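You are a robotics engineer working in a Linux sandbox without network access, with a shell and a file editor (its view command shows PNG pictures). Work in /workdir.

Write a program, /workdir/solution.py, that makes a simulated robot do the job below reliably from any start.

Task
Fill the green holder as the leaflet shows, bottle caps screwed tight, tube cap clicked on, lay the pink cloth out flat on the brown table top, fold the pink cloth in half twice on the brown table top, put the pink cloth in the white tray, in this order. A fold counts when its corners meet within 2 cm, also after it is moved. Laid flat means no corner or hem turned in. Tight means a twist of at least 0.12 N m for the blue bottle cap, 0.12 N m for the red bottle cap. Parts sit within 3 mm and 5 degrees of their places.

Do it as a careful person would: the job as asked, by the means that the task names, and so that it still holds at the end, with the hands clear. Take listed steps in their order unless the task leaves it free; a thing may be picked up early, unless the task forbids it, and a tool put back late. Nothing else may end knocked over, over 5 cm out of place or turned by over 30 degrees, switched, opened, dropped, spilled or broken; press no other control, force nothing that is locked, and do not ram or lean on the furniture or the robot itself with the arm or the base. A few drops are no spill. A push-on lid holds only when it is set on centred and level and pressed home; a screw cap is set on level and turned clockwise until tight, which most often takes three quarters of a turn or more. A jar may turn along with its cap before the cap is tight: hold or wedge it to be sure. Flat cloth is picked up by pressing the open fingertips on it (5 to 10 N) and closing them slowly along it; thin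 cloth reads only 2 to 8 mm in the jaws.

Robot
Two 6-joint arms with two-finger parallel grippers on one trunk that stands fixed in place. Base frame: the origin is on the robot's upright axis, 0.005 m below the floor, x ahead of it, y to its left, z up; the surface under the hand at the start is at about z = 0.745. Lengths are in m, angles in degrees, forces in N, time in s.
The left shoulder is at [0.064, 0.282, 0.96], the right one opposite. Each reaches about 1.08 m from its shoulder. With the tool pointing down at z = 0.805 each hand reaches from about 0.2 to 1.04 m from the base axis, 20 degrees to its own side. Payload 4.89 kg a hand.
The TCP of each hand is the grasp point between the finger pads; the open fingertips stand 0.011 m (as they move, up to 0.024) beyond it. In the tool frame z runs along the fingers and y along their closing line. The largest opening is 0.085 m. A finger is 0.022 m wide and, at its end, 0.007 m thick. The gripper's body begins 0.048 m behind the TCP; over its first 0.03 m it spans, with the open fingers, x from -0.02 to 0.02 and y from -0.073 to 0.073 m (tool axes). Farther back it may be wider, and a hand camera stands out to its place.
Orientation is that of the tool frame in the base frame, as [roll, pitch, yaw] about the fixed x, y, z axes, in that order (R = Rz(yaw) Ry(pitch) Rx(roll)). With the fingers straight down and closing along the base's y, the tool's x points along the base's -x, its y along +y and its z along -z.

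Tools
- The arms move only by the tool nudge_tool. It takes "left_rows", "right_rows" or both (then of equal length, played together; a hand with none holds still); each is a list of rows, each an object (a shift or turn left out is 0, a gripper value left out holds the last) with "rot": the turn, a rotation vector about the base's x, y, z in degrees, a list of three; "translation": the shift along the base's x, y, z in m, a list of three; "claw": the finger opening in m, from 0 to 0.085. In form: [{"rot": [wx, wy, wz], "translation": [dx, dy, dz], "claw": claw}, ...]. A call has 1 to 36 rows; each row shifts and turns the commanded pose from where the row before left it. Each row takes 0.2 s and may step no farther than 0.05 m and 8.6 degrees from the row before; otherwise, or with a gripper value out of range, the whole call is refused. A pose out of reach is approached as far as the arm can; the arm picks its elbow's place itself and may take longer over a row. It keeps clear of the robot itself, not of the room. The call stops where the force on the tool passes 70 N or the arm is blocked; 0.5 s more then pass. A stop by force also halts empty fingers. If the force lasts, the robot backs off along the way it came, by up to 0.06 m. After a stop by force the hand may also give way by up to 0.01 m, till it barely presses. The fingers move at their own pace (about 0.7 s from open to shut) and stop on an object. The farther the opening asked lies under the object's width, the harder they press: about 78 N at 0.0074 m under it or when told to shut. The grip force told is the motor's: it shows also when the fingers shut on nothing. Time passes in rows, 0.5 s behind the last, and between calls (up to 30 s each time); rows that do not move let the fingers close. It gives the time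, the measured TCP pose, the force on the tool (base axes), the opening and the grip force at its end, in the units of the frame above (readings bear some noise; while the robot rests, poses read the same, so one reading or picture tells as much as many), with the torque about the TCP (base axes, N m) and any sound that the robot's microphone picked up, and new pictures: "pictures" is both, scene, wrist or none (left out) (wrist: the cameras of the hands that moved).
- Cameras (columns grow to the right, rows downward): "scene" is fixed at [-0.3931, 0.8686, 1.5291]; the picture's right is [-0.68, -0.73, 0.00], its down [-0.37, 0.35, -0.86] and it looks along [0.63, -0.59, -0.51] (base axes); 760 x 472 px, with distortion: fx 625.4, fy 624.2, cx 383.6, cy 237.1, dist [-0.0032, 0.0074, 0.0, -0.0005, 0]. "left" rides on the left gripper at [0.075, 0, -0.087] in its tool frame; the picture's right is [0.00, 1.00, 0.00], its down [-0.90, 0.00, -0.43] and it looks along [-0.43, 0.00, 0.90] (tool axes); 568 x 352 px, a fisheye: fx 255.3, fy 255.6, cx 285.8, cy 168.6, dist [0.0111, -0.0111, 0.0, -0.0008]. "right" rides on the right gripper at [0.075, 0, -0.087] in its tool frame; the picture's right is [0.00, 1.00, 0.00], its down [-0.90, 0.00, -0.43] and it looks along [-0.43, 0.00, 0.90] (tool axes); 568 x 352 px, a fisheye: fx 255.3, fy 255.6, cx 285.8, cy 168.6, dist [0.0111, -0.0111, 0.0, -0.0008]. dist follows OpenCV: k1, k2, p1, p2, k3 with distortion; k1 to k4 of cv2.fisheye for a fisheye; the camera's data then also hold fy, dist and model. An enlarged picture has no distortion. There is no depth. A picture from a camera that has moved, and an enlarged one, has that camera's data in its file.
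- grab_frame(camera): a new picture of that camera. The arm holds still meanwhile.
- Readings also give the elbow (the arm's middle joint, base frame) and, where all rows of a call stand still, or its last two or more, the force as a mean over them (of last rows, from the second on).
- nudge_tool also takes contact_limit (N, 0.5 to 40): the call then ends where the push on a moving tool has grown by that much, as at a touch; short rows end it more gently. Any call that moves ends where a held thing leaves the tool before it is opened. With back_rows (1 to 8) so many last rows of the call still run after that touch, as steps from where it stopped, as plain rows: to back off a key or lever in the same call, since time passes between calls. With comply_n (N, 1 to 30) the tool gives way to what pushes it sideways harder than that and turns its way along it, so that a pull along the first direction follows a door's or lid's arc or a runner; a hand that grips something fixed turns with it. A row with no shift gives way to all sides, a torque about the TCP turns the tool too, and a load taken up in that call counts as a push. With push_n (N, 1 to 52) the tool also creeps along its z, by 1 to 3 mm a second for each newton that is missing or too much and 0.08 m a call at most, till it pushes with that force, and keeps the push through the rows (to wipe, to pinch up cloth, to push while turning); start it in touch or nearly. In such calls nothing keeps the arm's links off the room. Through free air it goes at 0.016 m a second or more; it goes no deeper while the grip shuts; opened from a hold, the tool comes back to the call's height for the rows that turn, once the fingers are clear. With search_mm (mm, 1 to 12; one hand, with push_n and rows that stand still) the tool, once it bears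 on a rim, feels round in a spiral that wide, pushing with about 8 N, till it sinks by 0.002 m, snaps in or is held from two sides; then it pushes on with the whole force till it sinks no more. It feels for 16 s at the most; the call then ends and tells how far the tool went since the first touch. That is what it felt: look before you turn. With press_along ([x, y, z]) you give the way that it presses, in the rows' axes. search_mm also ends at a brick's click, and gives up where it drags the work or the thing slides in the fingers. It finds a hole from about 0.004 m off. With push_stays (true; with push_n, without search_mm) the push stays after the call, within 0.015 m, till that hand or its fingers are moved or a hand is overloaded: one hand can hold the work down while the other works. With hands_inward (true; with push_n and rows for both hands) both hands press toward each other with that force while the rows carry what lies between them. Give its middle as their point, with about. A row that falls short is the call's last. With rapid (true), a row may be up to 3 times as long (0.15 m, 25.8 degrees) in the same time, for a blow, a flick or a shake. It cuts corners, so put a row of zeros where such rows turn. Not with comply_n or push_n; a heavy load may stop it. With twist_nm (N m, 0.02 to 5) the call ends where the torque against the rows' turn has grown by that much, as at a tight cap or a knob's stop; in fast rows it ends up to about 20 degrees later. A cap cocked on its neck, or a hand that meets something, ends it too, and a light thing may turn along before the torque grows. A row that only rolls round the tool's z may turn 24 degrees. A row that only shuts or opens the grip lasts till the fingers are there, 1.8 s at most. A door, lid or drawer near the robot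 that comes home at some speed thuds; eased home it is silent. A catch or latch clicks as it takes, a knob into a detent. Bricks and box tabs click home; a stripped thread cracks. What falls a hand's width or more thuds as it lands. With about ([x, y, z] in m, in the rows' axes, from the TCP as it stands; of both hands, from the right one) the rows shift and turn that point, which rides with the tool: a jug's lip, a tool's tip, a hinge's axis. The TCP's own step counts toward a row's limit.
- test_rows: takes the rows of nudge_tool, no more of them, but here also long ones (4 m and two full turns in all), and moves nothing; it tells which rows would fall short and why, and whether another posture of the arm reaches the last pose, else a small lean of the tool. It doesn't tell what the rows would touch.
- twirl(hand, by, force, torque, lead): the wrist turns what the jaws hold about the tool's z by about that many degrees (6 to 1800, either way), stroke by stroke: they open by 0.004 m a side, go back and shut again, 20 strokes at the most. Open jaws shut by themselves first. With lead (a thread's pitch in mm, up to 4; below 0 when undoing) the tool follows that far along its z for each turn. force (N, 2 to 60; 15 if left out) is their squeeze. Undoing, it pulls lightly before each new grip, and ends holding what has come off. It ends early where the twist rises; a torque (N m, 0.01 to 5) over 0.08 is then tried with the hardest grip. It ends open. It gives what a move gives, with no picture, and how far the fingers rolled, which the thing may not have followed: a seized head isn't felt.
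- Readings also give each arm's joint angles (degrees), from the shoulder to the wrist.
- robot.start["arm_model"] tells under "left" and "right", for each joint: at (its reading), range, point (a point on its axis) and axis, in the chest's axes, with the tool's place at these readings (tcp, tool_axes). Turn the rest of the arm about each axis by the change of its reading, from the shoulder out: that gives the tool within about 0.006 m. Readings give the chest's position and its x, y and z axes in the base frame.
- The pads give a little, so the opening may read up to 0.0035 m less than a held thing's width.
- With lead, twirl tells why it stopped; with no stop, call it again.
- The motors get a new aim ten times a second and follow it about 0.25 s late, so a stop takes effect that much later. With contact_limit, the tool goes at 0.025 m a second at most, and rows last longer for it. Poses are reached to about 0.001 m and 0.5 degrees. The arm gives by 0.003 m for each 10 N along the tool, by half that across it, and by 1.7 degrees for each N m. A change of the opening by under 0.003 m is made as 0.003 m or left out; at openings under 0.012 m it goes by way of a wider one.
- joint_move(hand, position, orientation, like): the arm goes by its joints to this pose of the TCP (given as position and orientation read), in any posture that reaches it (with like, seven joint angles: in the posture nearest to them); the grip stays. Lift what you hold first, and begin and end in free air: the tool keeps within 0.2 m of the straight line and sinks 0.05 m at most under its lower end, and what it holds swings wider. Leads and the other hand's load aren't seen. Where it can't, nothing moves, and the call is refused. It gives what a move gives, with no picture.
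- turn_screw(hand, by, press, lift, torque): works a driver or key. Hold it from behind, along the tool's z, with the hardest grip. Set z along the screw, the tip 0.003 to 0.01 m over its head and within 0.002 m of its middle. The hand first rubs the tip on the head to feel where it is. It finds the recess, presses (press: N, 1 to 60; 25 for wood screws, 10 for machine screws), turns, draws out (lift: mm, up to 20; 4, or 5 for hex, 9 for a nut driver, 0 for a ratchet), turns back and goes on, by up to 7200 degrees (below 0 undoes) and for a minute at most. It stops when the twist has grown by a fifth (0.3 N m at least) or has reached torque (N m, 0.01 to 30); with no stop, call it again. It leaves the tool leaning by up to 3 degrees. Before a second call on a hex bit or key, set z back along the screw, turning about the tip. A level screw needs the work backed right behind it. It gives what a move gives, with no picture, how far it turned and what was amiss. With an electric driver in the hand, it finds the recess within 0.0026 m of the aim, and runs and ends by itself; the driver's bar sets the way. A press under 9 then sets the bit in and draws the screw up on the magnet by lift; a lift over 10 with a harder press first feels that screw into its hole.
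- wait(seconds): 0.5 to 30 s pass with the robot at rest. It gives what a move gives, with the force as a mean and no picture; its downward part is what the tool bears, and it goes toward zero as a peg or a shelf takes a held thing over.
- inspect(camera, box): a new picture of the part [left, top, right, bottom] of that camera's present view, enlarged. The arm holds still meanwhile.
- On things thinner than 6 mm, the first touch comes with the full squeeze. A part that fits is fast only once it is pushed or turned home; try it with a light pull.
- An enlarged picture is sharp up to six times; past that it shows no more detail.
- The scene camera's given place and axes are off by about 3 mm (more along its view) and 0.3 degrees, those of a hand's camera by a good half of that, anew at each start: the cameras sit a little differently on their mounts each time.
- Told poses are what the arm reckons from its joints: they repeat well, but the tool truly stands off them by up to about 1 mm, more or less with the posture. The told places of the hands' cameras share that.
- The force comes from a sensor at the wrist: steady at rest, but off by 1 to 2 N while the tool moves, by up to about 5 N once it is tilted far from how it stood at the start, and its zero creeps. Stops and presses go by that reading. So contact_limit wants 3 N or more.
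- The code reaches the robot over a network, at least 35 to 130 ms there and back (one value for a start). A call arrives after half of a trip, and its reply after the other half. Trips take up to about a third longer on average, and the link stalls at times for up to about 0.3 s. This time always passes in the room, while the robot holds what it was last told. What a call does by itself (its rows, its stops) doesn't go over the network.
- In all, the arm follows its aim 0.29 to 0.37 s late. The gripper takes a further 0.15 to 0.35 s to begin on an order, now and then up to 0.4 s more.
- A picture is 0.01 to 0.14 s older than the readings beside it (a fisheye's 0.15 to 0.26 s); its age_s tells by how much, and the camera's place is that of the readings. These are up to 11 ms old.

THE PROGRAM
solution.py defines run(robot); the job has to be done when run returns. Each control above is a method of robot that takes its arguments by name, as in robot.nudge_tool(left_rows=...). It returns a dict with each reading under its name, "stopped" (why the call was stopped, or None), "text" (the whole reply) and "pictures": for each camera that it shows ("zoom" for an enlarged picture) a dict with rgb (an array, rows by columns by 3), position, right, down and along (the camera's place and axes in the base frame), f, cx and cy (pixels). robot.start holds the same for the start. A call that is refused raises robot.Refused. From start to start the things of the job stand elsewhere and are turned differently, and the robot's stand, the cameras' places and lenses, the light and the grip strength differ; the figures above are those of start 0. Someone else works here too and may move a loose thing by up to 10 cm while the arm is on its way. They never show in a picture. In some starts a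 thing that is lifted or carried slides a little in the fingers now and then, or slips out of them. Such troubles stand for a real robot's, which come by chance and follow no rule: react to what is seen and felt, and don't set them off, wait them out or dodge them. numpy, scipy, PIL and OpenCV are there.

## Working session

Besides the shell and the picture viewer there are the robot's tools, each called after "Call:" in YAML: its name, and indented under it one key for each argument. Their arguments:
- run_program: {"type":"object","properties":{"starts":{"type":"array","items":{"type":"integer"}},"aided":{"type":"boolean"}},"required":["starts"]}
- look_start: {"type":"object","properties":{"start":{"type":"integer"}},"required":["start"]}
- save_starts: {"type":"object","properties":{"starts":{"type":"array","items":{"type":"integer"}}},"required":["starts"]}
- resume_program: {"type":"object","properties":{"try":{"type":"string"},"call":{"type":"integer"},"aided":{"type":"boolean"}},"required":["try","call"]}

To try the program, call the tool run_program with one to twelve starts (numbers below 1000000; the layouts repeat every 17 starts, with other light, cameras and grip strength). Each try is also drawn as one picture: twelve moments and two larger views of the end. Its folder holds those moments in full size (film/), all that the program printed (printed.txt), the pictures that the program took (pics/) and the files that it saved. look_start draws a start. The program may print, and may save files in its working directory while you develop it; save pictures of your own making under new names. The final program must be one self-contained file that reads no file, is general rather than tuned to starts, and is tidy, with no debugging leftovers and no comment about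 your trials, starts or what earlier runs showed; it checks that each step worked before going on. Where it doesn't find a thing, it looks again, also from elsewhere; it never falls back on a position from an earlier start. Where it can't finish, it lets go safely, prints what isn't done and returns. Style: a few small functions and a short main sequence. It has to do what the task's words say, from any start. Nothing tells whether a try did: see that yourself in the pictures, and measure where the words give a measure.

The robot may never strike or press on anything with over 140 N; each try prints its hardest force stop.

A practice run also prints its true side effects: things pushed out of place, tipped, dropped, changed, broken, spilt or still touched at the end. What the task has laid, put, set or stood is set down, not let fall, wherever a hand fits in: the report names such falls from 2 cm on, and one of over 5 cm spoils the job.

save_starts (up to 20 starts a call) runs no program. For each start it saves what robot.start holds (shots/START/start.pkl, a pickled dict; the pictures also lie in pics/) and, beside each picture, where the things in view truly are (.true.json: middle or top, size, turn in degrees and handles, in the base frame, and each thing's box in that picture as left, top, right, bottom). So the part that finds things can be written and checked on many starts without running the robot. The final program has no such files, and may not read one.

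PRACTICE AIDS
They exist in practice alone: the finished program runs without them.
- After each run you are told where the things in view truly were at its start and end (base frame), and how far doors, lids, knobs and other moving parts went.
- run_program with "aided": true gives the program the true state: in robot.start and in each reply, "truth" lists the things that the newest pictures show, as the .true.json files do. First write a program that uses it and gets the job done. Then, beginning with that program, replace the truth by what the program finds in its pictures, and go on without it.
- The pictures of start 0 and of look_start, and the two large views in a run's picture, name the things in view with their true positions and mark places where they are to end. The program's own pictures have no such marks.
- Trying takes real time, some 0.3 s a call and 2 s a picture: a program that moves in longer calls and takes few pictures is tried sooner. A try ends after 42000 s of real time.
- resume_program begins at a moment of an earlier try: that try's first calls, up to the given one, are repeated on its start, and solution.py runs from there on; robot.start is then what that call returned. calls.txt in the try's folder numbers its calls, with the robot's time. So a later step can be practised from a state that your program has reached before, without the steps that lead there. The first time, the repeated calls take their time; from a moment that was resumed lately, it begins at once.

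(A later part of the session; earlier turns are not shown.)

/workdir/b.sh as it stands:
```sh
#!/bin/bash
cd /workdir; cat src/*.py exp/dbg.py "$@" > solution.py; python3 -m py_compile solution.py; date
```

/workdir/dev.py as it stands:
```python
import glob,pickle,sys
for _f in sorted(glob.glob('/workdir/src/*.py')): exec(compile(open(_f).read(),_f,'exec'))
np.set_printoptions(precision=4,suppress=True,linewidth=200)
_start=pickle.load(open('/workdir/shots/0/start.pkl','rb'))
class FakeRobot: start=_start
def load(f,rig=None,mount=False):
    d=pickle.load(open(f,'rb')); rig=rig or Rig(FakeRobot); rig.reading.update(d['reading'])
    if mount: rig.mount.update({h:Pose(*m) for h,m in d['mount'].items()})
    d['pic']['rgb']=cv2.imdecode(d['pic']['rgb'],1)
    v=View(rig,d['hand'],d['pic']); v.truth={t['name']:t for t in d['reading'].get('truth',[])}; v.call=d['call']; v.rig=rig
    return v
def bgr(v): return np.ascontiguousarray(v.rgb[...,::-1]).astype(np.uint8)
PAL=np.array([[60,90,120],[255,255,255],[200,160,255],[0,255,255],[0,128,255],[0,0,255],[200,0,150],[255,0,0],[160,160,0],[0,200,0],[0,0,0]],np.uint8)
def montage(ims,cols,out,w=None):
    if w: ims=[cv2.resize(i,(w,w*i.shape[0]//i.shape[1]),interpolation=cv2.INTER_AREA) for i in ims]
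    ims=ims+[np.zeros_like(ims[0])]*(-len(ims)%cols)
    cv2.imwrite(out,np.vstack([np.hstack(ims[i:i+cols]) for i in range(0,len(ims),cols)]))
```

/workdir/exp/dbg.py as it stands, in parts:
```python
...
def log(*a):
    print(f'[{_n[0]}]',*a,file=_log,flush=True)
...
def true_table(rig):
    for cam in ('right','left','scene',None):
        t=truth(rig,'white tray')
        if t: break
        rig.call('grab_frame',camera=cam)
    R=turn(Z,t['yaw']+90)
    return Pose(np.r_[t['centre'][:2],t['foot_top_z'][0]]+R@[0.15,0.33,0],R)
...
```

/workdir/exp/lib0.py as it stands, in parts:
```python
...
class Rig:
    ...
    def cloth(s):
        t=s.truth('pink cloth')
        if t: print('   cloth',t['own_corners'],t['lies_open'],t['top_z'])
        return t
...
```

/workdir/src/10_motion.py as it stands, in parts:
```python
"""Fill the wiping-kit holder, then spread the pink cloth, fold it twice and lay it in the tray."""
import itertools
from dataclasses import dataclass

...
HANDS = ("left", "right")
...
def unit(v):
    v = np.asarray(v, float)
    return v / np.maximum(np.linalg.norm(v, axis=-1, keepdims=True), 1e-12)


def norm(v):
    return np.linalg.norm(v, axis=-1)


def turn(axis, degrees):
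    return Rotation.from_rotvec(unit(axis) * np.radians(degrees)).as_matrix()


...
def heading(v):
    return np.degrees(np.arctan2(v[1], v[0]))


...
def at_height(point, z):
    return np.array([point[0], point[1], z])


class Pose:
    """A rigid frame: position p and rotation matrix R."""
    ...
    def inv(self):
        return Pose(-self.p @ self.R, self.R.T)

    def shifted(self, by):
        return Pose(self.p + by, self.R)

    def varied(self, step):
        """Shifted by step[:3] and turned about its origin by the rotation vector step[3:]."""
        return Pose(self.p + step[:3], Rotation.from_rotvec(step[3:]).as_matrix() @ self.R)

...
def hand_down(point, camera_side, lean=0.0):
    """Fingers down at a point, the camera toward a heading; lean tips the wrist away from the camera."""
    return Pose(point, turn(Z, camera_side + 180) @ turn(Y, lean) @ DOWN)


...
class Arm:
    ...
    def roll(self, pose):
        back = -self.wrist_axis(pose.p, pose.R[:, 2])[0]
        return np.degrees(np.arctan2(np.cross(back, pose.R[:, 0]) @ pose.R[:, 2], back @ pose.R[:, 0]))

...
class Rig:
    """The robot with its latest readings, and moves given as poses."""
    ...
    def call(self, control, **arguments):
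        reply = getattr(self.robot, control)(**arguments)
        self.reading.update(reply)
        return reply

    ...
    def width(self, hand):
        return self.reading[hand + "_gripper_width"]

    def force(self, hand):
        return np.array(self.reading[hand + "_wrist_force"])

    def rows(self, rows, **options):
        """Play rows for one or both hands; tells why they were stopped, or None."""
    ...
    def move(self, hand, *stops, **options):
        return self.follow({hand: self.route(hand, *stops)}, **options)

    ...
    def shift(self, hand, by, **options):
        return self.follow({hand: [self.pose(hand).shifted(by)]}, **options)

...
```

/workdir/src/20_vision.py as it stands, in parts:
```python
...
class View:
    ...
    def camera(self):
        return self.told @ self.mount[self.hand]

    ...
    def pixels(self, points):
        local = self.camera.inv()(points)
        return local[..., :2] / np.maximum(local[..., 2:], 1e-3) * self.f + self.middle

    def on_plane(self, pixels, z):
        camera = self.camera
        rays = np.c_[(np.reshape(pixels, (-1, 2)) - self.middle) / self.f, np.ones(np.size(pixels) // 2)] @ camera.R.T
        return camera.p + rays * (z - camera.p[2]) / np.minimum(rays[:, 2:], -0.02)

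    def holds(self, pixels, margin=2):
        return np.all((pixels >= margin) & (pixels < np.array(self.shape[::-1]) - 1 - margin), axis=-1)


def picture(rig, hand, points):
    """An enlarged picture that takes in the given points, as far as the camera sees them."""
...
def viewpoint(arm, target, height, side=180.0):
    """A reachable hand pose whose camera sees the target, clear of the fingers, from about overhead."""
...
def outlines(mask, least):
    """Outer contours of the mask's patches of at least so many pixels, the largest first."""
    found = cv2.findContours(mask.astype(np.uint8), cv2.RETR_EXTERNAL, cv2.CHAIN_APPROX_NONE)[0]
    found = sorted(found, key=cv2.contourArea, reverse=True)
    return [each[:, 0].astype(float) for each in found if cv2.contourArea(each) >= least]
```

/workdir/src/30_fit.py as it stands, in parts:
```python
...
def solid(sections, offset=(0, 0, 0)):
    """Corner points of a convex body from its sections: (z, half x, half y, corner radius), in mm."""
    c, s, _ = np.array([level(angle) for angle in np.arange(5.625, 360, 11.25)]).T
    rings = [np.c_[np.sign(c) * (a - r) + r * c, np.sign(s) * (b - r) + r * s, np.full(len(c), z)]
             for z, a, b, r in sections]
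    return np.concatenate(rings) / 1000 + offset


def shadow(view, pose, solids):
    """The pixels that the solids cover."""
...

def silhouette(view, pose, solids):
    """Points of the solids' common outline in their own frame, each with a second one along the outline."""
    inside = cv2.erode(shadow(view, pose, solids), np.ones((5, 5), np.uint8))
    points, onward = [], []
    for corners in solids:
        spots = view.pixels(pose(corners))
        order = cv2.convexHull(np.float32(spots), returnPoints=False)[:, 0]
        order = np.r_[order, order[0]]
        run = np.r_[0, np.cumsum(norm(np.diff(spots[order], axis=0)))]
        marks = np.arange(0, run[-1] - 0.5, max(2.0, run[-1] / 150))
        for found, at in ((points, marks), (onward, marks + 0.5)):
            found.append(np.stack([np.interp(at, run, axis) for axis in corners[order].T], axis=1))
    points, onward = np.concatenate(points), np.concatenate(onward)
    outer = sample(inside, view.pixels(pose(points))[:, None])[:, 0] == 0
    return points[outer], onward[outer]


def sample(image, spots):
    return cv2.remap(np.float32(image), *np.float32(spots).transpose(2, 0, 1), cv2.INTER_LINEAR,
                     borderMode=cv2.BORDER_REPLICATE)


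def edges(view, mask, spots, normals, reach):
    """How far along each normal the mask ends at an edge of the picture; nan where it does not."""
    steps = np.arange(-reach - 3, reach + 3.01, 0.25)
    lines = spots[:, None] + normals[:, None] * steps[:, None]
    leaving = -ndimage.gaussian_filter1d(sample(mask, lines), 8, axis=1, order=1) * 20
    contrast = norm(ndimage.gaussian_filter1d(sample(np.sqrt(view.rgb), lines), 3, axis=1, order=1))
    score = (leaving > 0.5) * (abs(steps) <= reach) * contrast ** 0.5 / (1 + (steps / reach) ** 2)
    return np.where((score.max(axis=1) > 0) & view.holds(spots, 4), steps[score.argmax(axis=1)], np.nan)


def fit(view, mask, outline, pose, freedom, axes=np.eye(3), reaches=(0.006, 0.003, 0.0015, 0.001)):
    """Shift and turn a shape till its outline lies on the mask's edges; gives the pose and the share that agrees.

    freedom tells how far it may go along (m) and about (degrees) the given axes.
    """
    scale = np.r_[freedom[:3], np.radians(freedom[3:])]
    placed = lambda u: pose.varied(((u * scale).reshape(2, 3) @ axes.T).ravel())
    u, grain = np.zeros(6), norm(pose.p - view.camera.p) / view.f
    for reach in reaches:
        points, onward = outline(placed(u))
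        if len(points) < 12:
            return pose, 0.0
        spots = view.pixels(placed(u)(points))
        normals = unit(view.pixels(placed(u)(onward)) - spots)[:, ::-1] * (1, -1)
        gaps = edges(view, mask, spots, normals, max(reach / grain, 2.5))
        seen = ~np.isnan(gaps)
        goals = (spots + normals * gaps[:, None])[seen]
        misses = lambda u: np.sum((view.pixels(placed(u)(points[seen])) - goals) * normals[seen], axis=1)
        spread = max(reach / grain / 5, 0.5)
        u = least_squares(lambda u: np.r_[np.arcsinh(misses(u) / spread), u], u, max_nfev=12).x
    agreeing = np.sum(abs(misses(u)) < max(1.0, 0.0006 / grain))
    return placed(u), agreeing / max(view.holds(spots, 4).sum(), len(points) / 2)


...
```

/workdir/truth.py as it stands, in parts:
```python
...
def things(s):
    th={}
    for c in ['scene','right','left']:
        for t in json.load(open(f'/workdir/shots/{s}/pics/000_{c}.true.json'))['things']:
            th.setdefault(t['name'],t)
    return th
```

View /workdir/v/a.png

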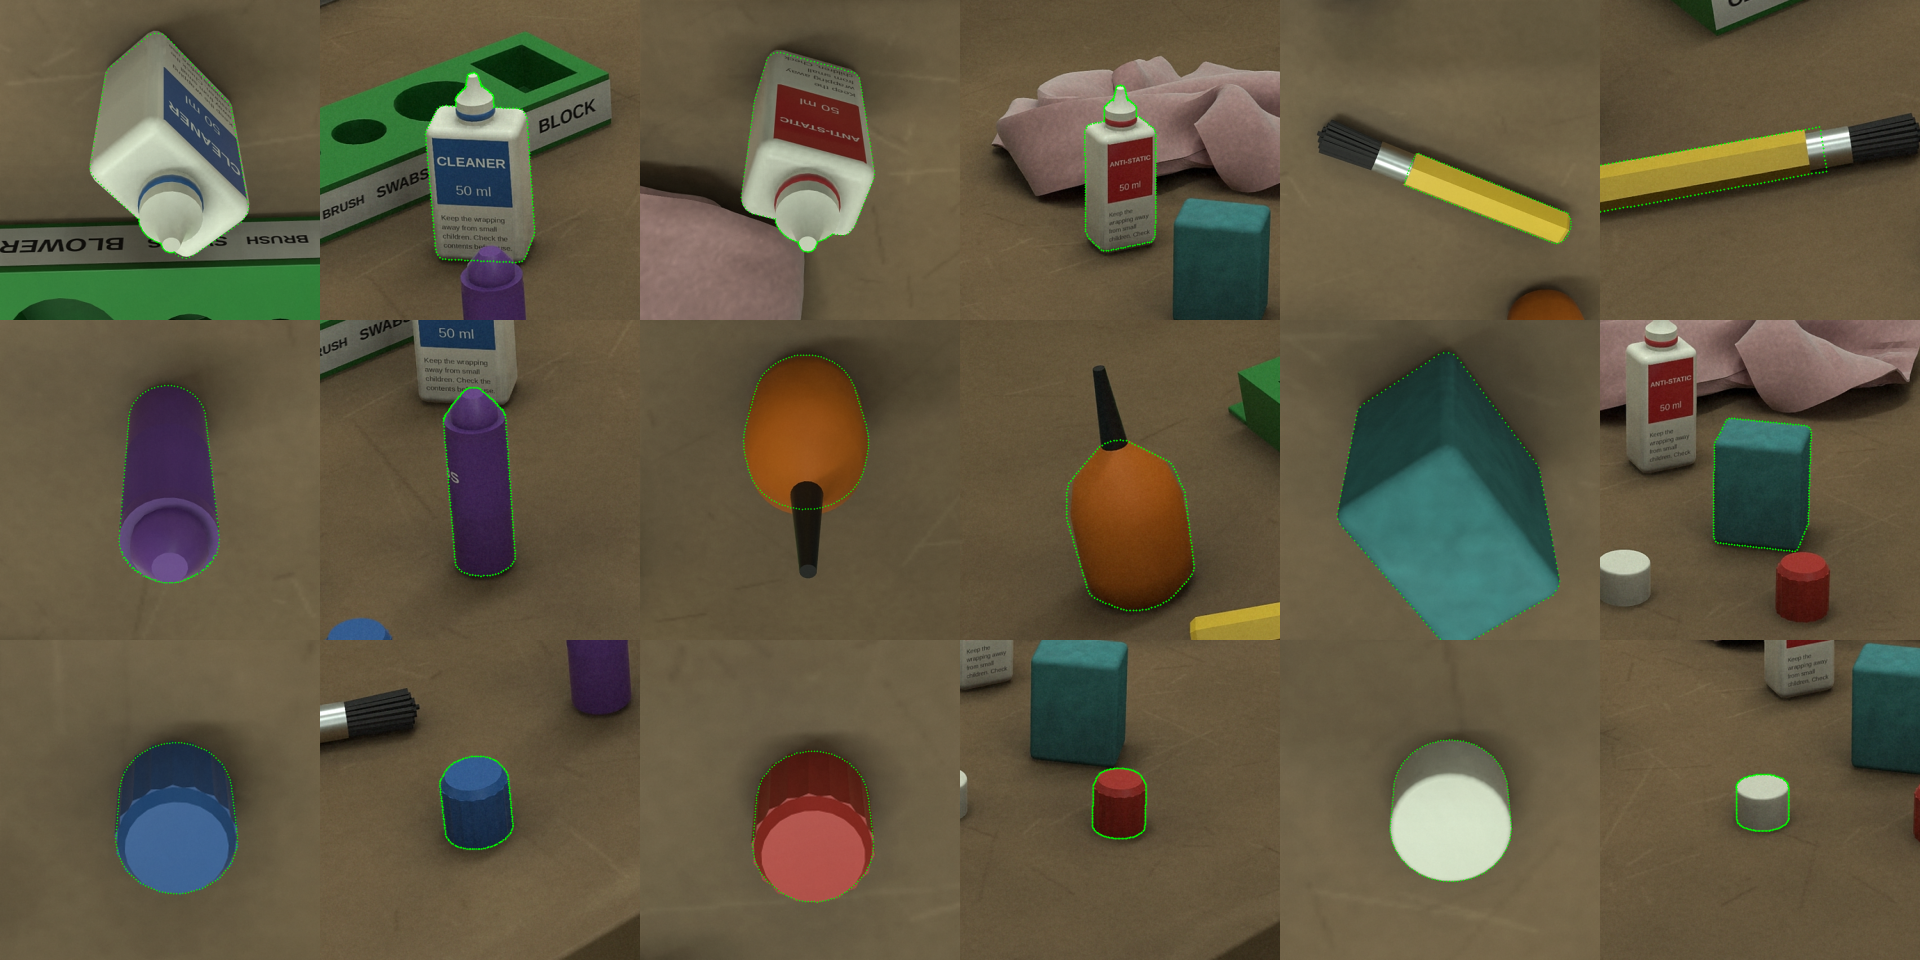

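```bash
cd /workdir
python3 - <<'E'
import re
p='/workdir/src/30_fit.py'; s=open(p).read()
old=s[s.index('def silhouette'):s.index('def sample')]
new='''def around(loop, spots, step):
    """Points round a closed loop, evenly spread by its spots, each with a second one a little farther on."""
    run = np.r_[0, np.cumsum(norm(spots - np.roll(spots, -1, axis=0)))]
    marks = np.arange(step / 2, run[-1] - step / 4, step)
    return np.stack([np.stack([np.interp(at, run, np.r_[axis, axis[0]]) for axis in loop.T], axis=1)
                     for at in (marks, marks + step / 4)], axis=1)


def silhouette(view, pose, solids):
    """The solids' common outline in a view, clockwise, as pairs of points in their own frame."""
    inside, pairs = cv2.erode(shadow(view, pose, solids), np.ones((5, 5), np.uint8)), []
    for corners in solids:
        spots = np.float32(view.pixels(pose(corners)))
        order = cv2.convexHull(spots, returnPoints=False)[:, 0]
        pairs.append(around(corners[order], spots[order], max(2.0, cv2.arcLength(spots[order], True) / 150)))
    pairs = np.concatenate(pairs)
    return pairs[sample(inside, view.pixels(pose(pairs)))[:, 0] == 0]


'''
s=s.replace(old,new)
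old=s[s.index('def fit('):]
new='''def fit(view, mask, outline, pose, freedom, axes=np.eye(3), hidden=0, reach=0.005):
    """Shift and turn a shape till its outline lies on the mask's edges; gives the pose and the share that agrees.

    freedom tells how far it may go along (m) and about (degrees) the given axes; hidden pixels do not count.
    """
    scale = np.r_[freedom[:3], np.radians(freedom[3:])]
    placed = lambda u: pose.varied(((u * scale).reshape(2, 3) @ axes.T).ravel())
    hidden = cv2.dilate(np.zeros(view.shape, np.uint8) | hidden, np.ones((7, 7), np.uint8))
    u, grain = np.zeros(6), norm(pose.p - view.camera.p) / view.f
    for span in np.maximum(np.array([reach, reach * 0.6, 0.0015, 0.001]) / grain, 2.5):
        pairs = outline(placed(u))
        spots = view.pixels(placed(u)(pairs))
        shown = view.holds(spots[:, 0], 4) & (sample(hidden, spots)[:, 0] == 0) if len(pairs) else []
        if np.sum(shown) < 12:
            return pose, 0.0
        points, spots = pairs[shown, 0], spots[shown]
        normals = unit(spots[:, 1] - spots[:, 0])[:, ::-1] * (1, -1)
        goals = spots[:, 0] + normals * edges(view, mask, spots[:, 0], normals, span)[:, None]
        misses = lambda u: np.sum((view.pixels(placed(u)(points)) - goals) * normals, axis=1)
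        costs = lambda u: np.r_[np.nan_to_num(np.arcsinh(misses(u) / max(span / 5, 0.5))), u]
        u = least_squares(costs, u, max_nfev=12).x
    return placed(u), np.sum(abs(misses(u)) < max(1.2, 0.0007 / grain)) / max(len(points), len(pairs) / 4)


# ---------------------------------------------------------------- the hand's own shape

def fingertip(opening):
    """How far the fingertips stand beyond the TCP."""
    return np.sqrt(0.0571 ** 2 - (opening / 2 - 0.0054) ** 2) - 0.0324


def both_fingers(sections, opening, outward):
    return [solid(sections, (0, side * (opening / 2 + outward), fingertip(opening))) for side in (1, -1)]


def pads(opening):
    return both_fingers([(z, half, 3.2, 0) for z, half in ((-37, 11), (-4, 11), (-1.2, 9.8), (0, 7))], opening, 0.0032)


def fingers(opening):
    """Pads, finger backs, links and palm, in the tool frame."""
    links = [np.array([(x, side * y, z) for x in (-half, half)]) for side in (1, -1) for half, y, z in (
        (0.016, opening / 2, fingertip(opening) - 0.038), (0.016, opening / 2 + 0.014, fingertip(opening) - 0.038),
        (0.012, opening / 2 + 0.034, fingertip(opening) - 0.046), (0.014, 0.075, -0.075), (0.02, 0.01, -0.085))]
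    return (pads(opening) + both_fingers([(-38, 8, 4, 0), (-13, 8, 4, 0), (-7, 5, 3, 0)], opening, 0.010)
            + [np.concatenate(links[:5]), np.concatenate(links[5:]), solid([(-100, 20, 45, 0), (-48, 20, 15, 0)])])


@functools.cache
def hand_points(opening):
    """Points spread over the whole hand with its wrist and camera, in the tool frame."""
    rest = [solid([(-260, 45, 45, 45), (-100, 38, 38, 38)]), solid([(-125, 80, 18, 0), (-83, 80, 18, 0)], (0.022, 0, 0))]
    return np.concatenate([spread(corners) for corners in fingers(opening) + rest])


def spread(corners, grid=0.005):
    """Points all over a convex body."""
    corners = np.unique(corners.round(5), axis=0)
    shares = np.linspace(0, 1, 13)[:, None, None, None]
    inner = (corners[:, None] * shares + corners[None] * (1 - shares)).reshape(-1, 3)
    grid = max(grid, np.ptp(corners, axis=0).max() / 12)
    return np.r_[corners, inner[np.unique(np.round(inner / grid), axis=0, return_index=True)[1]]]


def calibrate(rig, hand):
    """Correct the told place of a hand's camera by where it sees its own fingertips."""
    tool, opening = rig.pose(hand), rig.width(hand)
    view = picture(rig, hand, tool(np.concatenate(pads(opening + 0.015) + pads(opening - 0.025))))

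    def outline(pose):
        pairs = silhouette(view, pose, pads(opening))
        _, aside, along = pairs[:, 0].T
        return pairs[((abs(aside) < opening / 2 + 0.003) | (along > fingertip(opening) - 0.006)) & (along > -0.015)]

    dark = view.mask("black") | view.mask("white") & (view.light < 0.1)
    seen, share = fit(view, dark, outline, tool, (0.003, 0.003, 0.003, 0, 0, 0))
    if share > 0.7:
        rig.mount[hand] = view.told.inv() @ view.camera.shifted(tool.p - seen.p)
    return share > 0.7
'''
s=s.replace(old,new)
s=s.replace("    return np.where((score.max(axis=1) > 0) & view.holds(spots, 4), steps[score.argmax(axis=1)], np.nan)","    return np.where(score.max(axis=1) > 0, steps[score.argmax(axis=1)], np.nan)")
open(p,'w').write(s)
p='/workdir/src/10_motion.py'; s=open(p).read()
s=s.replace("import itertools\n","import functools\nimport itertools\n"); open(p,'w').write(s)
E
cat > src/40_scene.py <<'E'


# ---------------------------------------------------------------- the things and the holder

def turned(*profile):
    """Sections of a round body from (z, radius) pairs."""
    return [(z, r, r, r) for z, r in profile]


def rounded(a, b, height, r):
    """Sections of a box with rounded edges."""
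    steps = ((0, 1), (0.3 * r, 0.3), (r, 0), (height - r, 0), (height - 0.3 * r, 0.3), (height, 1))
    return [(z, a - r * inset, b - r * inset, r * (1 - inset) + 0.1) for z, inset in steps]


def distance_to(sections, points):
    """About how far points (in the body's frame) are outside a body."""
    z, *sizes = np.array(sections, float).T / 1000
    a, b, r = (np.interp(points[:, 2], z, size) for size in sizes)
    corner = abs(points[:, :2]) - np.c_[a - r, b - r]
    out = np.c_[norm(np.maximum(corner, 0)) + np.minimum(corner.max(axis=1), 0) - r,
                np.maximum(z[0] - points[:, 2], points[:, 2] - z[-1])]
    return norm(np.maximum(out, 0)) + np.minimum(out.max(axis=1), 0)


class Thing:
    """A loose part: convex bodies round its z axis, from its foot up, and where it was seen last.

    The first colour is its main one, a second that of a label on its -y face; a dark end is not fitted.
    """

    def __init__(self, name, colours, bodies, hold, dark_end=None):
        self.name, self.colours, self.hold = name, colours, hold / 1000
        self.bodies, self.dark_end = bodies + [dark_end] * bool(dark_end), dark_end
        self.solids = [solid(body) for body in bodies]
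        self.corners = np.concatenate([solid(body) for body in self.bodies])
        self.points = np.concatenate([spread(solid(body)) for body in self.bodies])
        self.half = np.array(bodies[0])[:, 1:3].max(axis=0) / 1000
        self.round, self.height = self.half[0] == self.half[1], self.corners[:, 2].max()
        self.pose, self.home = None, False

    @property
    def upright(self):
        return self.pose.R[2, 2] > 0.97

    def mask(self, view):
        return cv2.morphologyEx(np.uint8(view.mask(*self.colours)), cv2.MORPH_CLOSE, np.ones((3, 3), np.uint8))

    def fit(self, view, pose, freedom, **options):
        options["hidden"] = options.get("hidden", 0) | shadow(view, view.tool, fingers(view.opening))
        return fit(view, self.mask(view), lambda at: silhouette(view, at, self.solids), pose, freedom, **options)

    def rests(self):
        """The ways it can lie on a level surface."""
        sides = [turn(X, 90)] + [turn(Y, 90)] * (not self.round)
        for R in [np.eye(3)] + sides:
            for yaw in range(0, 1 if self.round and R[2, 2] > 0.5 else 360, 12):
                yield Pose(Z * -np.min(self.corners @ R[2]), turn(Z, yaw) @ R)

    def shows(self, view, colour, points):
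        spots = view.pixels(points)
        return sample(view.mask(colour), spots[None]).mean() if view.holds(spots).all() else 0.0

    def end_seen(self, view, pose):
        """How well a dark end shows where this pose puts it."""
        if not self.dark_end:
            return 1.0
        return self.shows(view, "black", pose(np.outer(np.linspace(0.8, 0.95, 6) * self.height, Z)))


def make_things():
    neck = [turned((61.5, 7.5), (70.5, 7.5), (74.5, 3.6)), turned((74, 3.7), (81, 1.9))]
    screw_cap = [turned((0, 11.3), (19.3, 11.3), (22.7, 9.6))]
    return {thing.name: thing for thing in (
        Thing("cleaner bottle", ("white", "blue"), [rounded(19, 12, 62, 4)] + neck, 47),
        Thing("anti-static bottle", ("white", "red"), [rounded(15, 11, 62, 4)] + neck, 47),
        Thing("block", ("teal",), [rounded(14, 20, 52.4, 3)], 41),
        Thing("blower", ("orange",), [turned((0, 11), (7, 17), (34, 19), (46, 17), (60, 4.5))], 40,
              turned((60, 4.5), (92, 1.7))),
        Thing("tube", ("purple",), [turned((0, 11), (61, 11)), turned((61, 8.4), (66, 7.8), (72, 3.4))], 48),
        Thing("brush", ("yellow",), [turned((0, 5.5), (2, 7.4), (75, 7.4))], 64, turned((75, 6.5), (115, 7.5))),
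        Thing("blue cap", ("blue",), screw_cap, 14),
        Thing("red cap", ("red",), screw_cap, 14),
        Thing("tube cap", ("white",), [turned((0, 11.4), (15.8, 11.4))], 13))}


# The holder's frame lies in the middle of its top, with the labelled front toward -x.
HOLDER = [(-30, 31.3, 127.4, 0), (0, 31.3, 127.4, 0)]
POCKETS = {"cleaner bottle": (99.2, 12.8, 20, 0), "anti-static bottle": (52.6, 11.8, 15.9, 0),
           "brush": (18.3, 8.75, 8.75, 8.75), "tube": (-12.1, 11.8, 11.8, 11.8),
           "blower": (-54.6, 19.8, 19.8, 19.8), "block": (-102.2, 20.8, 14.9, 0)}
POCKET_DEPTH = 0.026
TABLE_FROM_HOLDER = Pose([0.059, -0.315, -0.03])
LEAFLET_FROM = 0.02
ANY_PLACE = (0.01, 0.01, 0, 0, 0, 10)


def holder_rims():
    loops = [solid(HOLDER[1:])[::-1]] + [solid([(0, *size)], Y * y / 1000) for y, *size in POCKETS.values()]
    return np.concatenate([around(loop, loop, 0.002) for loop in loops])


def fit_holder(view, pose, freedom, hidden=0, **options):
    green = view.mask("green")
    top = green & (view.light > np.percentile(view.light[green], 75) - 0.4) if green.any() else green
    rims = holder_rims()
    rims = rims[view.holds(view.pixels(pose(rims[:, 0])))]
    hidden = hidden | shadow(view, view.tool, fingers(view.opening))
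    return fit(view, top, lambda _: rims, pose, freedom, hidden=hidden, **options)


def find_holder(view, height):
    """The holder's pose, from the green patch that its rims fit best; None if there is none."""
    found = []
    for patch in outlines(view.mask("green"), 800)[:3]:
        middle, sides, angle = cv2.minAreaRect(np.float32(view.on_plane(patch, height)[:, :2]))
        for yaw in np.array([0, 180]) + angle + 90 * (sides[0] > sides[1]):
            guess = Pose(at_height(middle, height), turn(Z, yaw))
            found.append(fit_holder(view, guess, (0.01, 0.01, 0.015, 0, 0, 3), reach=0.012))
    pose, share = max(found, key=lambda each: each[1], default=(None, 0))
    return pose if share > 0.55 else None


class Scene:
    """What is known of the table: its frame, the holder, the things and the cloth."""

    def __init__(self, holder):
        self.holder, self.table = holder, holder @ TABLE_FROM_HOLDER
        self.z = self.table.p[2]
        self.things, self.cloth = make_things(), None

    def known(self, but=None):
        return [thing for thing in self.things.values() if thing.pose and thing is not but]

    def covered(self, view, but=None):
        return shadow(view, Pose(), [thing.pose(solid(body)) for thing in self.known(but) for body in thing.bodies])

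    def bare(self, view):
        """The pixels that show the table top in front of the leaflet."""
        area = [self.table([x, y, 0]) for x in (-0.36, LEAFLET_FROM) for y in (-0.22, 0.59)]
        return shadow(view, Pose(), [np.array(area)])

    def search(self, view, thing):
        """The resting pose that best explains a patch of the thing's colours, with how well it does."""
        mask = thing.mask(view) & self.bare(view) & ~self.covered(view, thing)
        mask = cv2.morphologyEx(mask, cv2.MORPH_OPEN, np.ones((3, 3), np.uint8))
        seen, guesses = np.concatenate(thing.solids), []
        for patch in outlines(mask, (0.012 * view.f / (view.camera.p[2] - self.z)) ** 2):
            hull = cv2.convexHull(np.float32(patch))
            for rest in thing.rests():
                pose = rest.shifted(at_height(view.on_plane(patch.mean(axis=0), self.z)[0], self.z))
                for _ in range(2):
                    drawn = cv2.convexHull(np.float32(view.pixels(pose(seen))))
                    middles = view.on_plane([middle_of(hull), middle_of(drawn)], pose(seen)[:, 2].mean())
                    pose = pose.shifted(middles[0] - middles[1])
                drawn = cv2.convexHull(np.float32(view.pixels(pose(seen))))
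                both = cv2.intersectConvexConvex(hull, drawn)[0]
                overlap = both / (cv2.contourArea(hull) + cv2.contourArea(drawn) - both)
                guesses.append((overlap * (0.7 + 0.3 * thing.end_seen(view, pose)), pose))
        guesses.sort(key=lambda guess: -guess[0])
        fits = [thing.fit(view, pose, ANY_PLACE) for overlap, pose in guesses[:5] if overlap > 0.45]
        fits = [(pose, share * (0.7 + 0.3 * thing.end_seen(view, pose))) for pose, share in fits]
        return max(fits, key=lambda each: each[1] + 0.1 * each[0].R[2, 2], default=(None, 0.0))

    def update(self, view):
        """Check the loose things that should be in a view, and search it for those that are missing."""
        loose = [thing for thing in self.things.values() if not thing.home]
        for thing in loose:
            if thing.pose and view.holds(view.pixels(thing.pose(thing.corners)), 8).all():
                pose, share = thing.fit(view, thing.pose, ANY_PLACE)
                thing.pose = pose if share > 0.6 else None
        for thing in loose:
            if not thing.pose:
                pose, share = self.search(view, thing)
                thing.pose = pose if share > 0.6 else None

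    def clearance(self, points, but=None):
        """How near points come to the holder, the leaflet and the things."""
        low = points[points[:, 2] < self.z + 0.15]
        x, y, z = self.table.inv()(points).T
        gaps = [np.maximum.reduce([LEAFLET_FROM + 0.4 * z - x, -0.12 - y, z - 0.28]).min()]
        for pose, bodies in [(self.holder, [HOLDER])] + [(each.pose, each.bodies) for each in self.known(but)]:
            near = pose.inv()(low[norm(low - pose.p) < 0.16])
            gaps += [distance_to(body, near).min() for body in bodies if len(near)]
        return min(gaps)


def middle_of(polygon):
    moments = cv2.moments(polygon)
    return np.array([moments["m10"], moments["m01"]]) / max(moments["m00"], 1e-9)
E
cat > t2.py <<'E'
from dev import *
import dev,time
rig=Rig(FakeRobot)
v=load('runs/010_start16/view000.pkl',rig); dev.picture=lambda *a:v; print(calibrate(rig,'left'),rig.mount['left'].p)
vs=[load(f'runs/009_start16/view{i:03d}.pkl',rig) for i in range(23)]
t=time.time();H=find_holder(vs[0],0.775);print(H.p,heading(H.R[:,0]),time.time()-t)
for v in vs[1:5]:
    p,s=fit_holder(v,H,(.01,.01,.01,0,0,3)); print(p.p,round(heading(p.R[:,0]),2),s)
t=time.time();S=Scene(H);print(time.time()-t);S.update(vs[0]);print(time.time()-t)
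for n,th in S.things.items(): print(n,th.pose and (th.pose(Z*th.height/2),th.pose.R[:,2].round(2),round(heading(th.pose.R[:,0]))),th.pose and th.fit(vs[0],th.pose,ANY_PLACE)[1],len(th.points))
t=time.time();print(len(hand_points(0.04)),time.time()-t)
t=time.time();print(S.clearance(hand_down([.76,.275,.82],90)(hand_points(.04))),time.time()-t)
E
python3 t2.py
```

```text
True [-0.0013  0.0003  0.0001]
[0.8461 0.2929 0.7705] 2.491812540590971 0.0904381275177002
[0.8447 0.2941 0.7714] 2.33 0.9384858044164038
[0.8429 0.2944 0.7727] 2.17 0.919558359621451
[0.8434 0.295  0.7724] 2.47 0.9747634069400631
[0.844  0.2946 0.7725] 2.11 0.9277310924369748
2.2158150672912598
3.932314395904541
cleaner bottle (array([0.7635, 0.2733, 0.781 ]), array([0., 0., 1.]), 43) 1.0 847
anti-static bottle (array([0.8123, 0.0358, 0.781 ]), array([0., 0., 1.]), 80) 0.7878787878787878 811
block (array([0.7219, 0.0545, 0.7667]), array([0., 0., 1.]), 125) 1.0 738
blower (array([0.7896, 0.5   , 0.7865]), array([0., 0., 1.]), -4) 1.0 855
tube (array([0.655 , 0.3406, 0.7765]), array([0., 0., 1.]), -1) 0.9473684210526315 488
brush (array([0.7133, 0.4537, 0.7479]), array([-0.4 , -0.92,  0.  ]), -24) 1.0 352
blue cap (array([0.6199, 0.4156, 0.7518]), array([0., 0., 1.]), 2) 1.0 241
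red cap (array([0.6587, 0.0902, 0.7518]), array([0., 0., 1.]), -1) 1.0 241
tube cap (array([0.7223, 0.1371, 0.7484]), array([0., 0., 1.]), -7) 1.0 164
1829 0.04644608497619629
-0.003758530657393778 0.0015687942504882812
```

```bash
cd /workdir && cat > exp/e6.py <<'E'
def run(robot):
    rig=Rig(robot)
    T=true_table(rig); z0=T.p[2]
    for h in HANDS: log(calibrate(rig,h),rig.mount[h].p)
    H=T([-0.059,0.315,0.025])
    rig.move('right',hand_down([0.5,-0.45,1.05],180))
    box=np.array([H+[0,0.15,0],H-[0,0.15,0],H+[0.04,0,0],H-[0.04,0,0]])
    for side,h,off in ((180,0.45,[-0.1,0,0]),(180,0.30,[-0.03,0,0]),(180,0.22,[-0.03,0,0]),(180,0.22,[-0.13,0,0]),(90,0.22,[0,0.08,0]),(270,0.22,[0,-0.08,0])):
        p=viewpoint(rig.arm['left'],H+off,h,side) if off[0]>-.12 else hand_down(H+[-0.06,0,0.13],180)
        rig.move('left',p,rest=3); v=picture(rig,'left',box)
        if h>.4: P=find_holder(v,H[2])
        P,s=fit_holder(v,P,(.01,.01,.01,0,0,3)); log('H',P.p-[0,0,z0],heading(P.R[:,0]),s)
    for pt in (P([0.022,0.03,0]),T([-0.059,0.5,0])):
        rig.move('left',hand_down(at_height(pt,z0+.17),180),claw=0.0)
        if pt[2]<z0+.01: 
            if any(norm(np.array(t['centre'])[:2]-pt[:2])<.06 for t in robot.start['truth'] if 'centre' in t): continue
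        rig.move('left',hand_down(pt+[0,0,.036],180))
        rig.rows({'left':[{'translation':[0,0,-.001]}]*24},contact_limit=3)
        rig.call('wait',seconds=1)
        log('TOUCH',rig.pose('left').p[2]-z0,rig.force('left'),fingertip(0))
        rig.shift('left',[0,0,.14])
E
./b.sh exp/e6.py
```

```text
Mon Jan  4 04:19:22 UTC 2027
```

Call:
run_program:
  starts: [0,7,45]
  aided: true

```text
start 0: the program ran to its end; ended at 41 s after 25 calls; force stops 0; side effects: none; picture: runs/011_start0/film.png
truly, at the start (base frame, m): cleaner dropper bottle middle [0.561, 0.352, 0.786], turned 115.0 degrees; anti-static dropper bottle middle [0.578, 0.288, 0.786], turned 144.0 degrees; yellow dusting brush middle [0.502, 0.246, 0.752], turned 94.0 degrees; purple swab tube middle [0.445, 0.389, 0.781], turned -179.0 degrees; orange dust blower middle [0.478, 0.055, 0.791], turned 39.0 degrees; teal polishing block middle [0.612, 0.113, 0.771], turned -70.0 degrees; blue bottle cap middle [0.64, 0.057, 0.757], turned 42.0 degrees; red bottle cap middle [0.622, 0.224, 0.757], turned -147.0 degrees; white tube cap middle [0.551, 0.164, 0.753], turned -112.0 degrees; pink cloth middle [0.674, -0.115, 0.762], its own corners [[0.675, -0.05, 0.746], [0.745, -0.127, 0.746], [0.755, -0.22, 0.746], [0.593, -0.125, 0.746]], 31% lying open; brown table top top [0.764, -0.073, 0.745], turned -85.0 degrees; tray top [0.644, -0.415, 0.749], turned -85.0 degrees; white tray middle [0.644, -0.415, 0.755], turned -85.0 degrees; wiping kit leaflet middle [0.933, 0.184, 0.878], turned -72.0 degrees
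truly, at the end (base frame, m): cleaner dropper bottle middle [0.561, 0.352, 0.786], turned 115.0 degrees; anti-static dropper bottle middle [0.578, 0.288, 0.786], turned 144.0 degrees; yellow dusting brush middle [0.502, 0.246, 0.752], turned 94.0 degrees; purple swab tube middle [0.445, 0.389, 0.781], turned -179.0 degrees; orange dust blower middle [0.478, 0.055, 0.791], turned 39.0 degrees; teal polishing block middle [0.612, 0.113, 0.771], turned -70.0 degrees; blue bottle cap middle [0.64, 0.057, 0.757], turned 42.0 degrees; red bottle cap middle [0.622, 0.224, 0.757], turned -147.0 degrees; white tube cap middle [0.551, 0.164, 0.753], turned -112.0 degrees; pink cloth middle [0.674, -0.115, 0.762], its own corners [[0.675, -0.05, 0.746], [0.745, -0.127, 0.746], [0.755, -0.22, 0.746], [0.593, -0.125, 0.746]], 31% lying open; brown table top top [0.764, -0.073, 0.745], turned -85.0 degrees; tray top [0.644, -0.415, 0.749], turned -85.0 degrees; white tray middle [0.644, -0.415, 0.755], turned -85.0 degrees; ceiling clip middle [0.634, 0.752, 0.772], turned -85.0 degrees; wiping kit leaflet middle [0.933, 0.184, 0.878], turned -72.0 degrees; ceiling clip middle [0.578, 0.747, 0.772], turned -85.0 degrees

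start 7: the program ran to its end; ended at 43 s after 25 calls; force stops 0; side effects: none; picture: runs/011_start7/film.png
truly, at the start (base frame, m): cleaner dropper bottle middle [0.802, 0.005, 0.777], turned 20.0 degrees; anti-static dropper bottle middle [0.735, 0.086, 0.777], turned -100.0 degrees; yellow dusting brush middle [0.544, 0.223, 0.744], turned 90.0 degrees; purple swab tube middle [0.691, 0.259, 0.773], turned 140.0 degrees; orange dust blower middle [0.704, 0.453, 0.783], turned 63.0 degrees; teal polishing block middle [0.553, 0.08, 0.763], turned 152.0 degrees; blue bottle cap middle [0.569, 0.339, 0.748], turned 88.0 degrees; red bottle cap middle [0.616, 0.304, 0.748], turned 95.0 degrees; white tube cap middle [0.708, 0.137, 0.745], turned 24.0 degrees; pink cloth middle [0.729, -0.089, 0.755], its own corners [[0.739, -0.032, 0.738], [0.792, -0.121, 0.742], [0.794, -0.203, 0.738], [0.667, -0.07, 0.738]], 30% lying open; brown table top top [0.824, -0.085, 0.737], turned -89.0 degrees; tray top [0.678, -0.416, 0.741], turned -89.0 degrees; white tray middle [0.678, -0.416, 0.747], turned -89.0 degrees
truly, at the end (base frame, m): cleaner dropper bottle middle [0.802, 0.005, 0.777], turned 20.0 degrees; anti-static dropper bottle middle [0.735, 0.086, 0.777], turned -100.0 degrees; yellow dusting brush middle [0.544, 0.223, 0.744], turned 90.0 degrees; purple swab tube middle [0.691, 0.259, 0.773], turned 140.0 degrees; orange dust blower middle [0.704, 0.453, 0.783], turned 63.0 degrees; teal polishing block middle [0.553, 0.08, 0.763], turned 152.0 degrees; blue bottle cap middle [0.569, 0.339, 0.748], turned 88.0 degrees; red bottle cap middle [0.616, 0.304, 0.748], turned 95.0 degrees; white tube cap middle [0.708, 0.137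, 0.745], turned 24.0 degrees; pink cloth middle [0.729, -0.089, 0.755], its own corners [[0.739, -0.032, 0.738], [0.792, -0.121, 0.742], [0.794, -0.203, 0.738], [0.667, -0.07, 0.738]], 30% lying open; brown table top top [0.824, -0.085, 0.737], turned -89.0 degrees; tray top [0.678, -0.416, 0.741], turned -89.0 degrees; white tray middle [0.678, -0.416, 0.747], turned -89.0 degrees; ceiling clip middle [0.758, 0.748, 0.764], turned -89.0 degrees; ceiling clip middle [0.702, 0.748, 0.764], turned -89.0 degrees; black cable clamp middle [0.594, 0.793, 0.743], turned -89.0 degrees

start 45: the program ran to its end; ended at 40 s after 25 calls; force stops 0; side effects: none; picture: runs/011_start45/film.png
truly, at the start (base frame, m): cleaner dropper bottle middle [0.575, 0.297, 0.771], turned 47.0 degrees; anti-static dropper bottle middle [0.669, 0.069, 0.771], turned 106.0 degrees; yellow dusting brush middle [0.49, 0.291, 0.737], turned 91.0 degrees; purple swab tube middle [0.583, 0.4, 0.766], turned -93.0 degrees; orange dust blower middle [0.547, 0.033, 0.776], turned 87.0 degrees; teal polishing block middle [0.6, 0.236, 0.756], turned -120.0 degrees; blue bottle cap middle [0.538, 0.136, 0.742], turned -5.0 degrees; red bottle cap middle [0.539, 0.199, 0.742], turned -71.0 degrees; white tube cap middle [0.464, 0.171, 0.738], turned 103.0 degrees; pink cloth middle [0.728, -0.08, 0.745], its own corners [[0.729, -0.019, 0.731], [0.794, -0.095, 0.731], [0.805, -0.187, 0.731], [0.666, -0.075, 0.733]], 31% lying open; brown table top top [0.776, -0.091, 0.73], turned -92.0 degrees; tray top [0.614, -0.415, 0.734], turned -92.0 degrees; wiping kit leaflet middle [0.903, 0.244, 0.863], turned -87.0 degrees; white tray middle [0.614, -0.415, 0.74], turned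 -92.0 degrees
truly, at the end (base frame, m): cleaner dropper bottle middle [0.575, 0.297, 0.771], turned 47.0 degrees; anti-static dropper bottle middle [0.669, 0.069, 0.771], turned 106.0 degrees; yellow dusting brush middle [0.49, 0.291, 0.737], turned 91.0 degrees; purple swab tube middle [0.583, 0.4, 0.766], turned -93.0 degrees; orange dust blower middle [0.547, 0.033, 0.776], turned 87.0 degrees; teal polishing block middle [0.6, 0.236, 0.756], turned -120.0 degrees; blue bottle cap middle [0.538, 0.136, 0.742], turned -5.0 degrees; red bottle cap middle [0.539, 0.199, 0.742], turned -71.0 degrees; white tube cap middle [0.464, 0.171, 0.738], turned 103.0 degrees; pink cloth middle [0.728, -0.08, 0.745], its own corners [[0.729, -0.019, 0.731], [0.794, -0.095, 0.731], [0.805, -0.187, 0.731], [0.666, -0.075, 0.733]], 31% lying open; brown table top top [0.776, -0.091, 0.73], turned -92.0 degrees; tray top [0.614, -0.415, 0.734], turned -92.0 degrees; wiping kit leaflet middle [0.903, 0.244, 0.863], turned -87.0 degrees; white tray middle [0.614, -0.415, 0.74], turned -92.0 degrees; ceiling clip middle [0.751, 0.744, 0.758], turned -92.0 degrees; ceiling clip middle [0.695, 0.746, 0.758], turned -92.0 degrees
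```

```bash
cd /workdir && for s in 0 7 45; do grep -E "\] (H|TOUCH|True|False)" runs/011_start$s/log.txt; done; grep -B3 TOUCH runs/011_start0/log.txt | cut -c1-330 | head -4
```

```text
[1] True [-0.0003  0.0011 -0.0012]
[2] True [-0.0025  0.0002 -0.0009]
[5] H [0.6787 0.2351 0.0213] 5.002023587141977 0.8264984227129337
[7] H [0.6778 0.2351 0.0231] 4.8702034244664585 0.9400630914826499
[9] H [0.6779 0.2353 0.024 ] 4.873285449021736 0.9085173501577287
[11] H [0.6789 0.2347 0.0242] 4.865823141608317 0.9438596491228071
[13] H [0.6774 0.2329 0.0241] 4.862514538791271 0.9211356466876972
[15] H [0.6767 0.236  0.024 ] 4.853371852777854 0.9558359621451105
[19] TOUCH 0.05069999999999997 [0.2 0.2 0.5] 0.02444408500451036
[24] TOUCH 0.024599999999999955 [-0.6  0.3  0.6] 0.02444408500451036
[1] True [ 0.0015  0.0014 -0.0037]
[2] True [-0.0004 -0.0006  0.0014]
[5] H [0.7588 0.228  0.02  ] 0.7962013764969921 0.807570977917981
[7] H [0.7591 0.2284 0.0218] 0.8051148231207961 0.9242902208201893
[9] H [0.7595 0.2284 0.023 ] 0.8070466136885995 0.9290220820189274
[11] H [0.7605 0.2286 0.0221] 0.8084262813139214 0.8942652329749103
[13] H [0.7593 0.2288 0.0222] 0.7915687204265321 0.8454258675078864
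[15] H [0.7602 0.2291 0.0219] 0.7837444960366148 0.8832807570977917
[19] TOUCH 0.04910000000000003 [-0.6  0.4  1. ] 0.02444408500451036
[24] TOUCH 0.0232 [-0.3 -0.5  0.9] 0.02444408500451036
[1] True [ 0.0001 -0.001  -0.0028]
[2] True [-0.0008  0.0014  0.0006]
[5] H [0.73   0.226  0.0214] -2.113352616261484 0.8249211356466877
[7] H [0.7293 0.2256 0.0224] -2.0974542376649006 0.9258675078864353
[9] H [0.7291 0.2257 0.0234] -2.089313610762228 0.9242902208201893
[11] H [0.7303 0.2254 0.0238] -2.1271787264688595 0.9538188277087034
[13] H [0.7281 0.2246 0.0235] -2.142611409913622 0.8280757097791798
[15] H [0.7289 0.2271 0.0234] -2.0776299135684066 0.832807570977918
[19] TOUCH 0.0504 [-0.1 -0.1  0.4] 0.02444408500451036
[24] TOUCH 0.024499999999999966 [-0.1 -0.4  0.4] 0.02444408500451036
[17]     t=25.4 w=25 nudge  l:[0.6965, 0.2677, 0.8051] [-180.0, -0.1, -179.8] F[0.1, 0.9, 1.0] T[-0.14, 0.0, -0.01] w0.0 g62.6 
[18]     t=28.3 w=27 nudge {'contact_limit': 3} l:[0.6965, 0.2677, 0.7957] [-180.0, 0.0, -179.8] F[0.0, 0.1, 1.1] T[-0.03, -0.01, 0.0] w0.0 g62.9 ["stopped in row 12 (left hand): the force on the tool changed by as much as was asked; the commanded pose now lies on the row's line, as far along as t"]
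[19]     t=29.9 w=29 wait {'seconds': 1} l:[0.6965, 0.2677, 0.7957] [-180.0, 0.0, -179.8] F[0.2, 0.2, 0.5] T[-0.03, 0.03, 0.01] w0.0 g62.2 r:[0.5, -0.4502, 1.0494] [180.0, 0.0, -179.9] F[0.3, 0.4, 0.1] T[-0.06, 0.05, 0.0] w0.0853 g0.1 
[19] TOUCH 0.05069999999999997 [0.2 0.2 0.5] 0.02444408500451036
```

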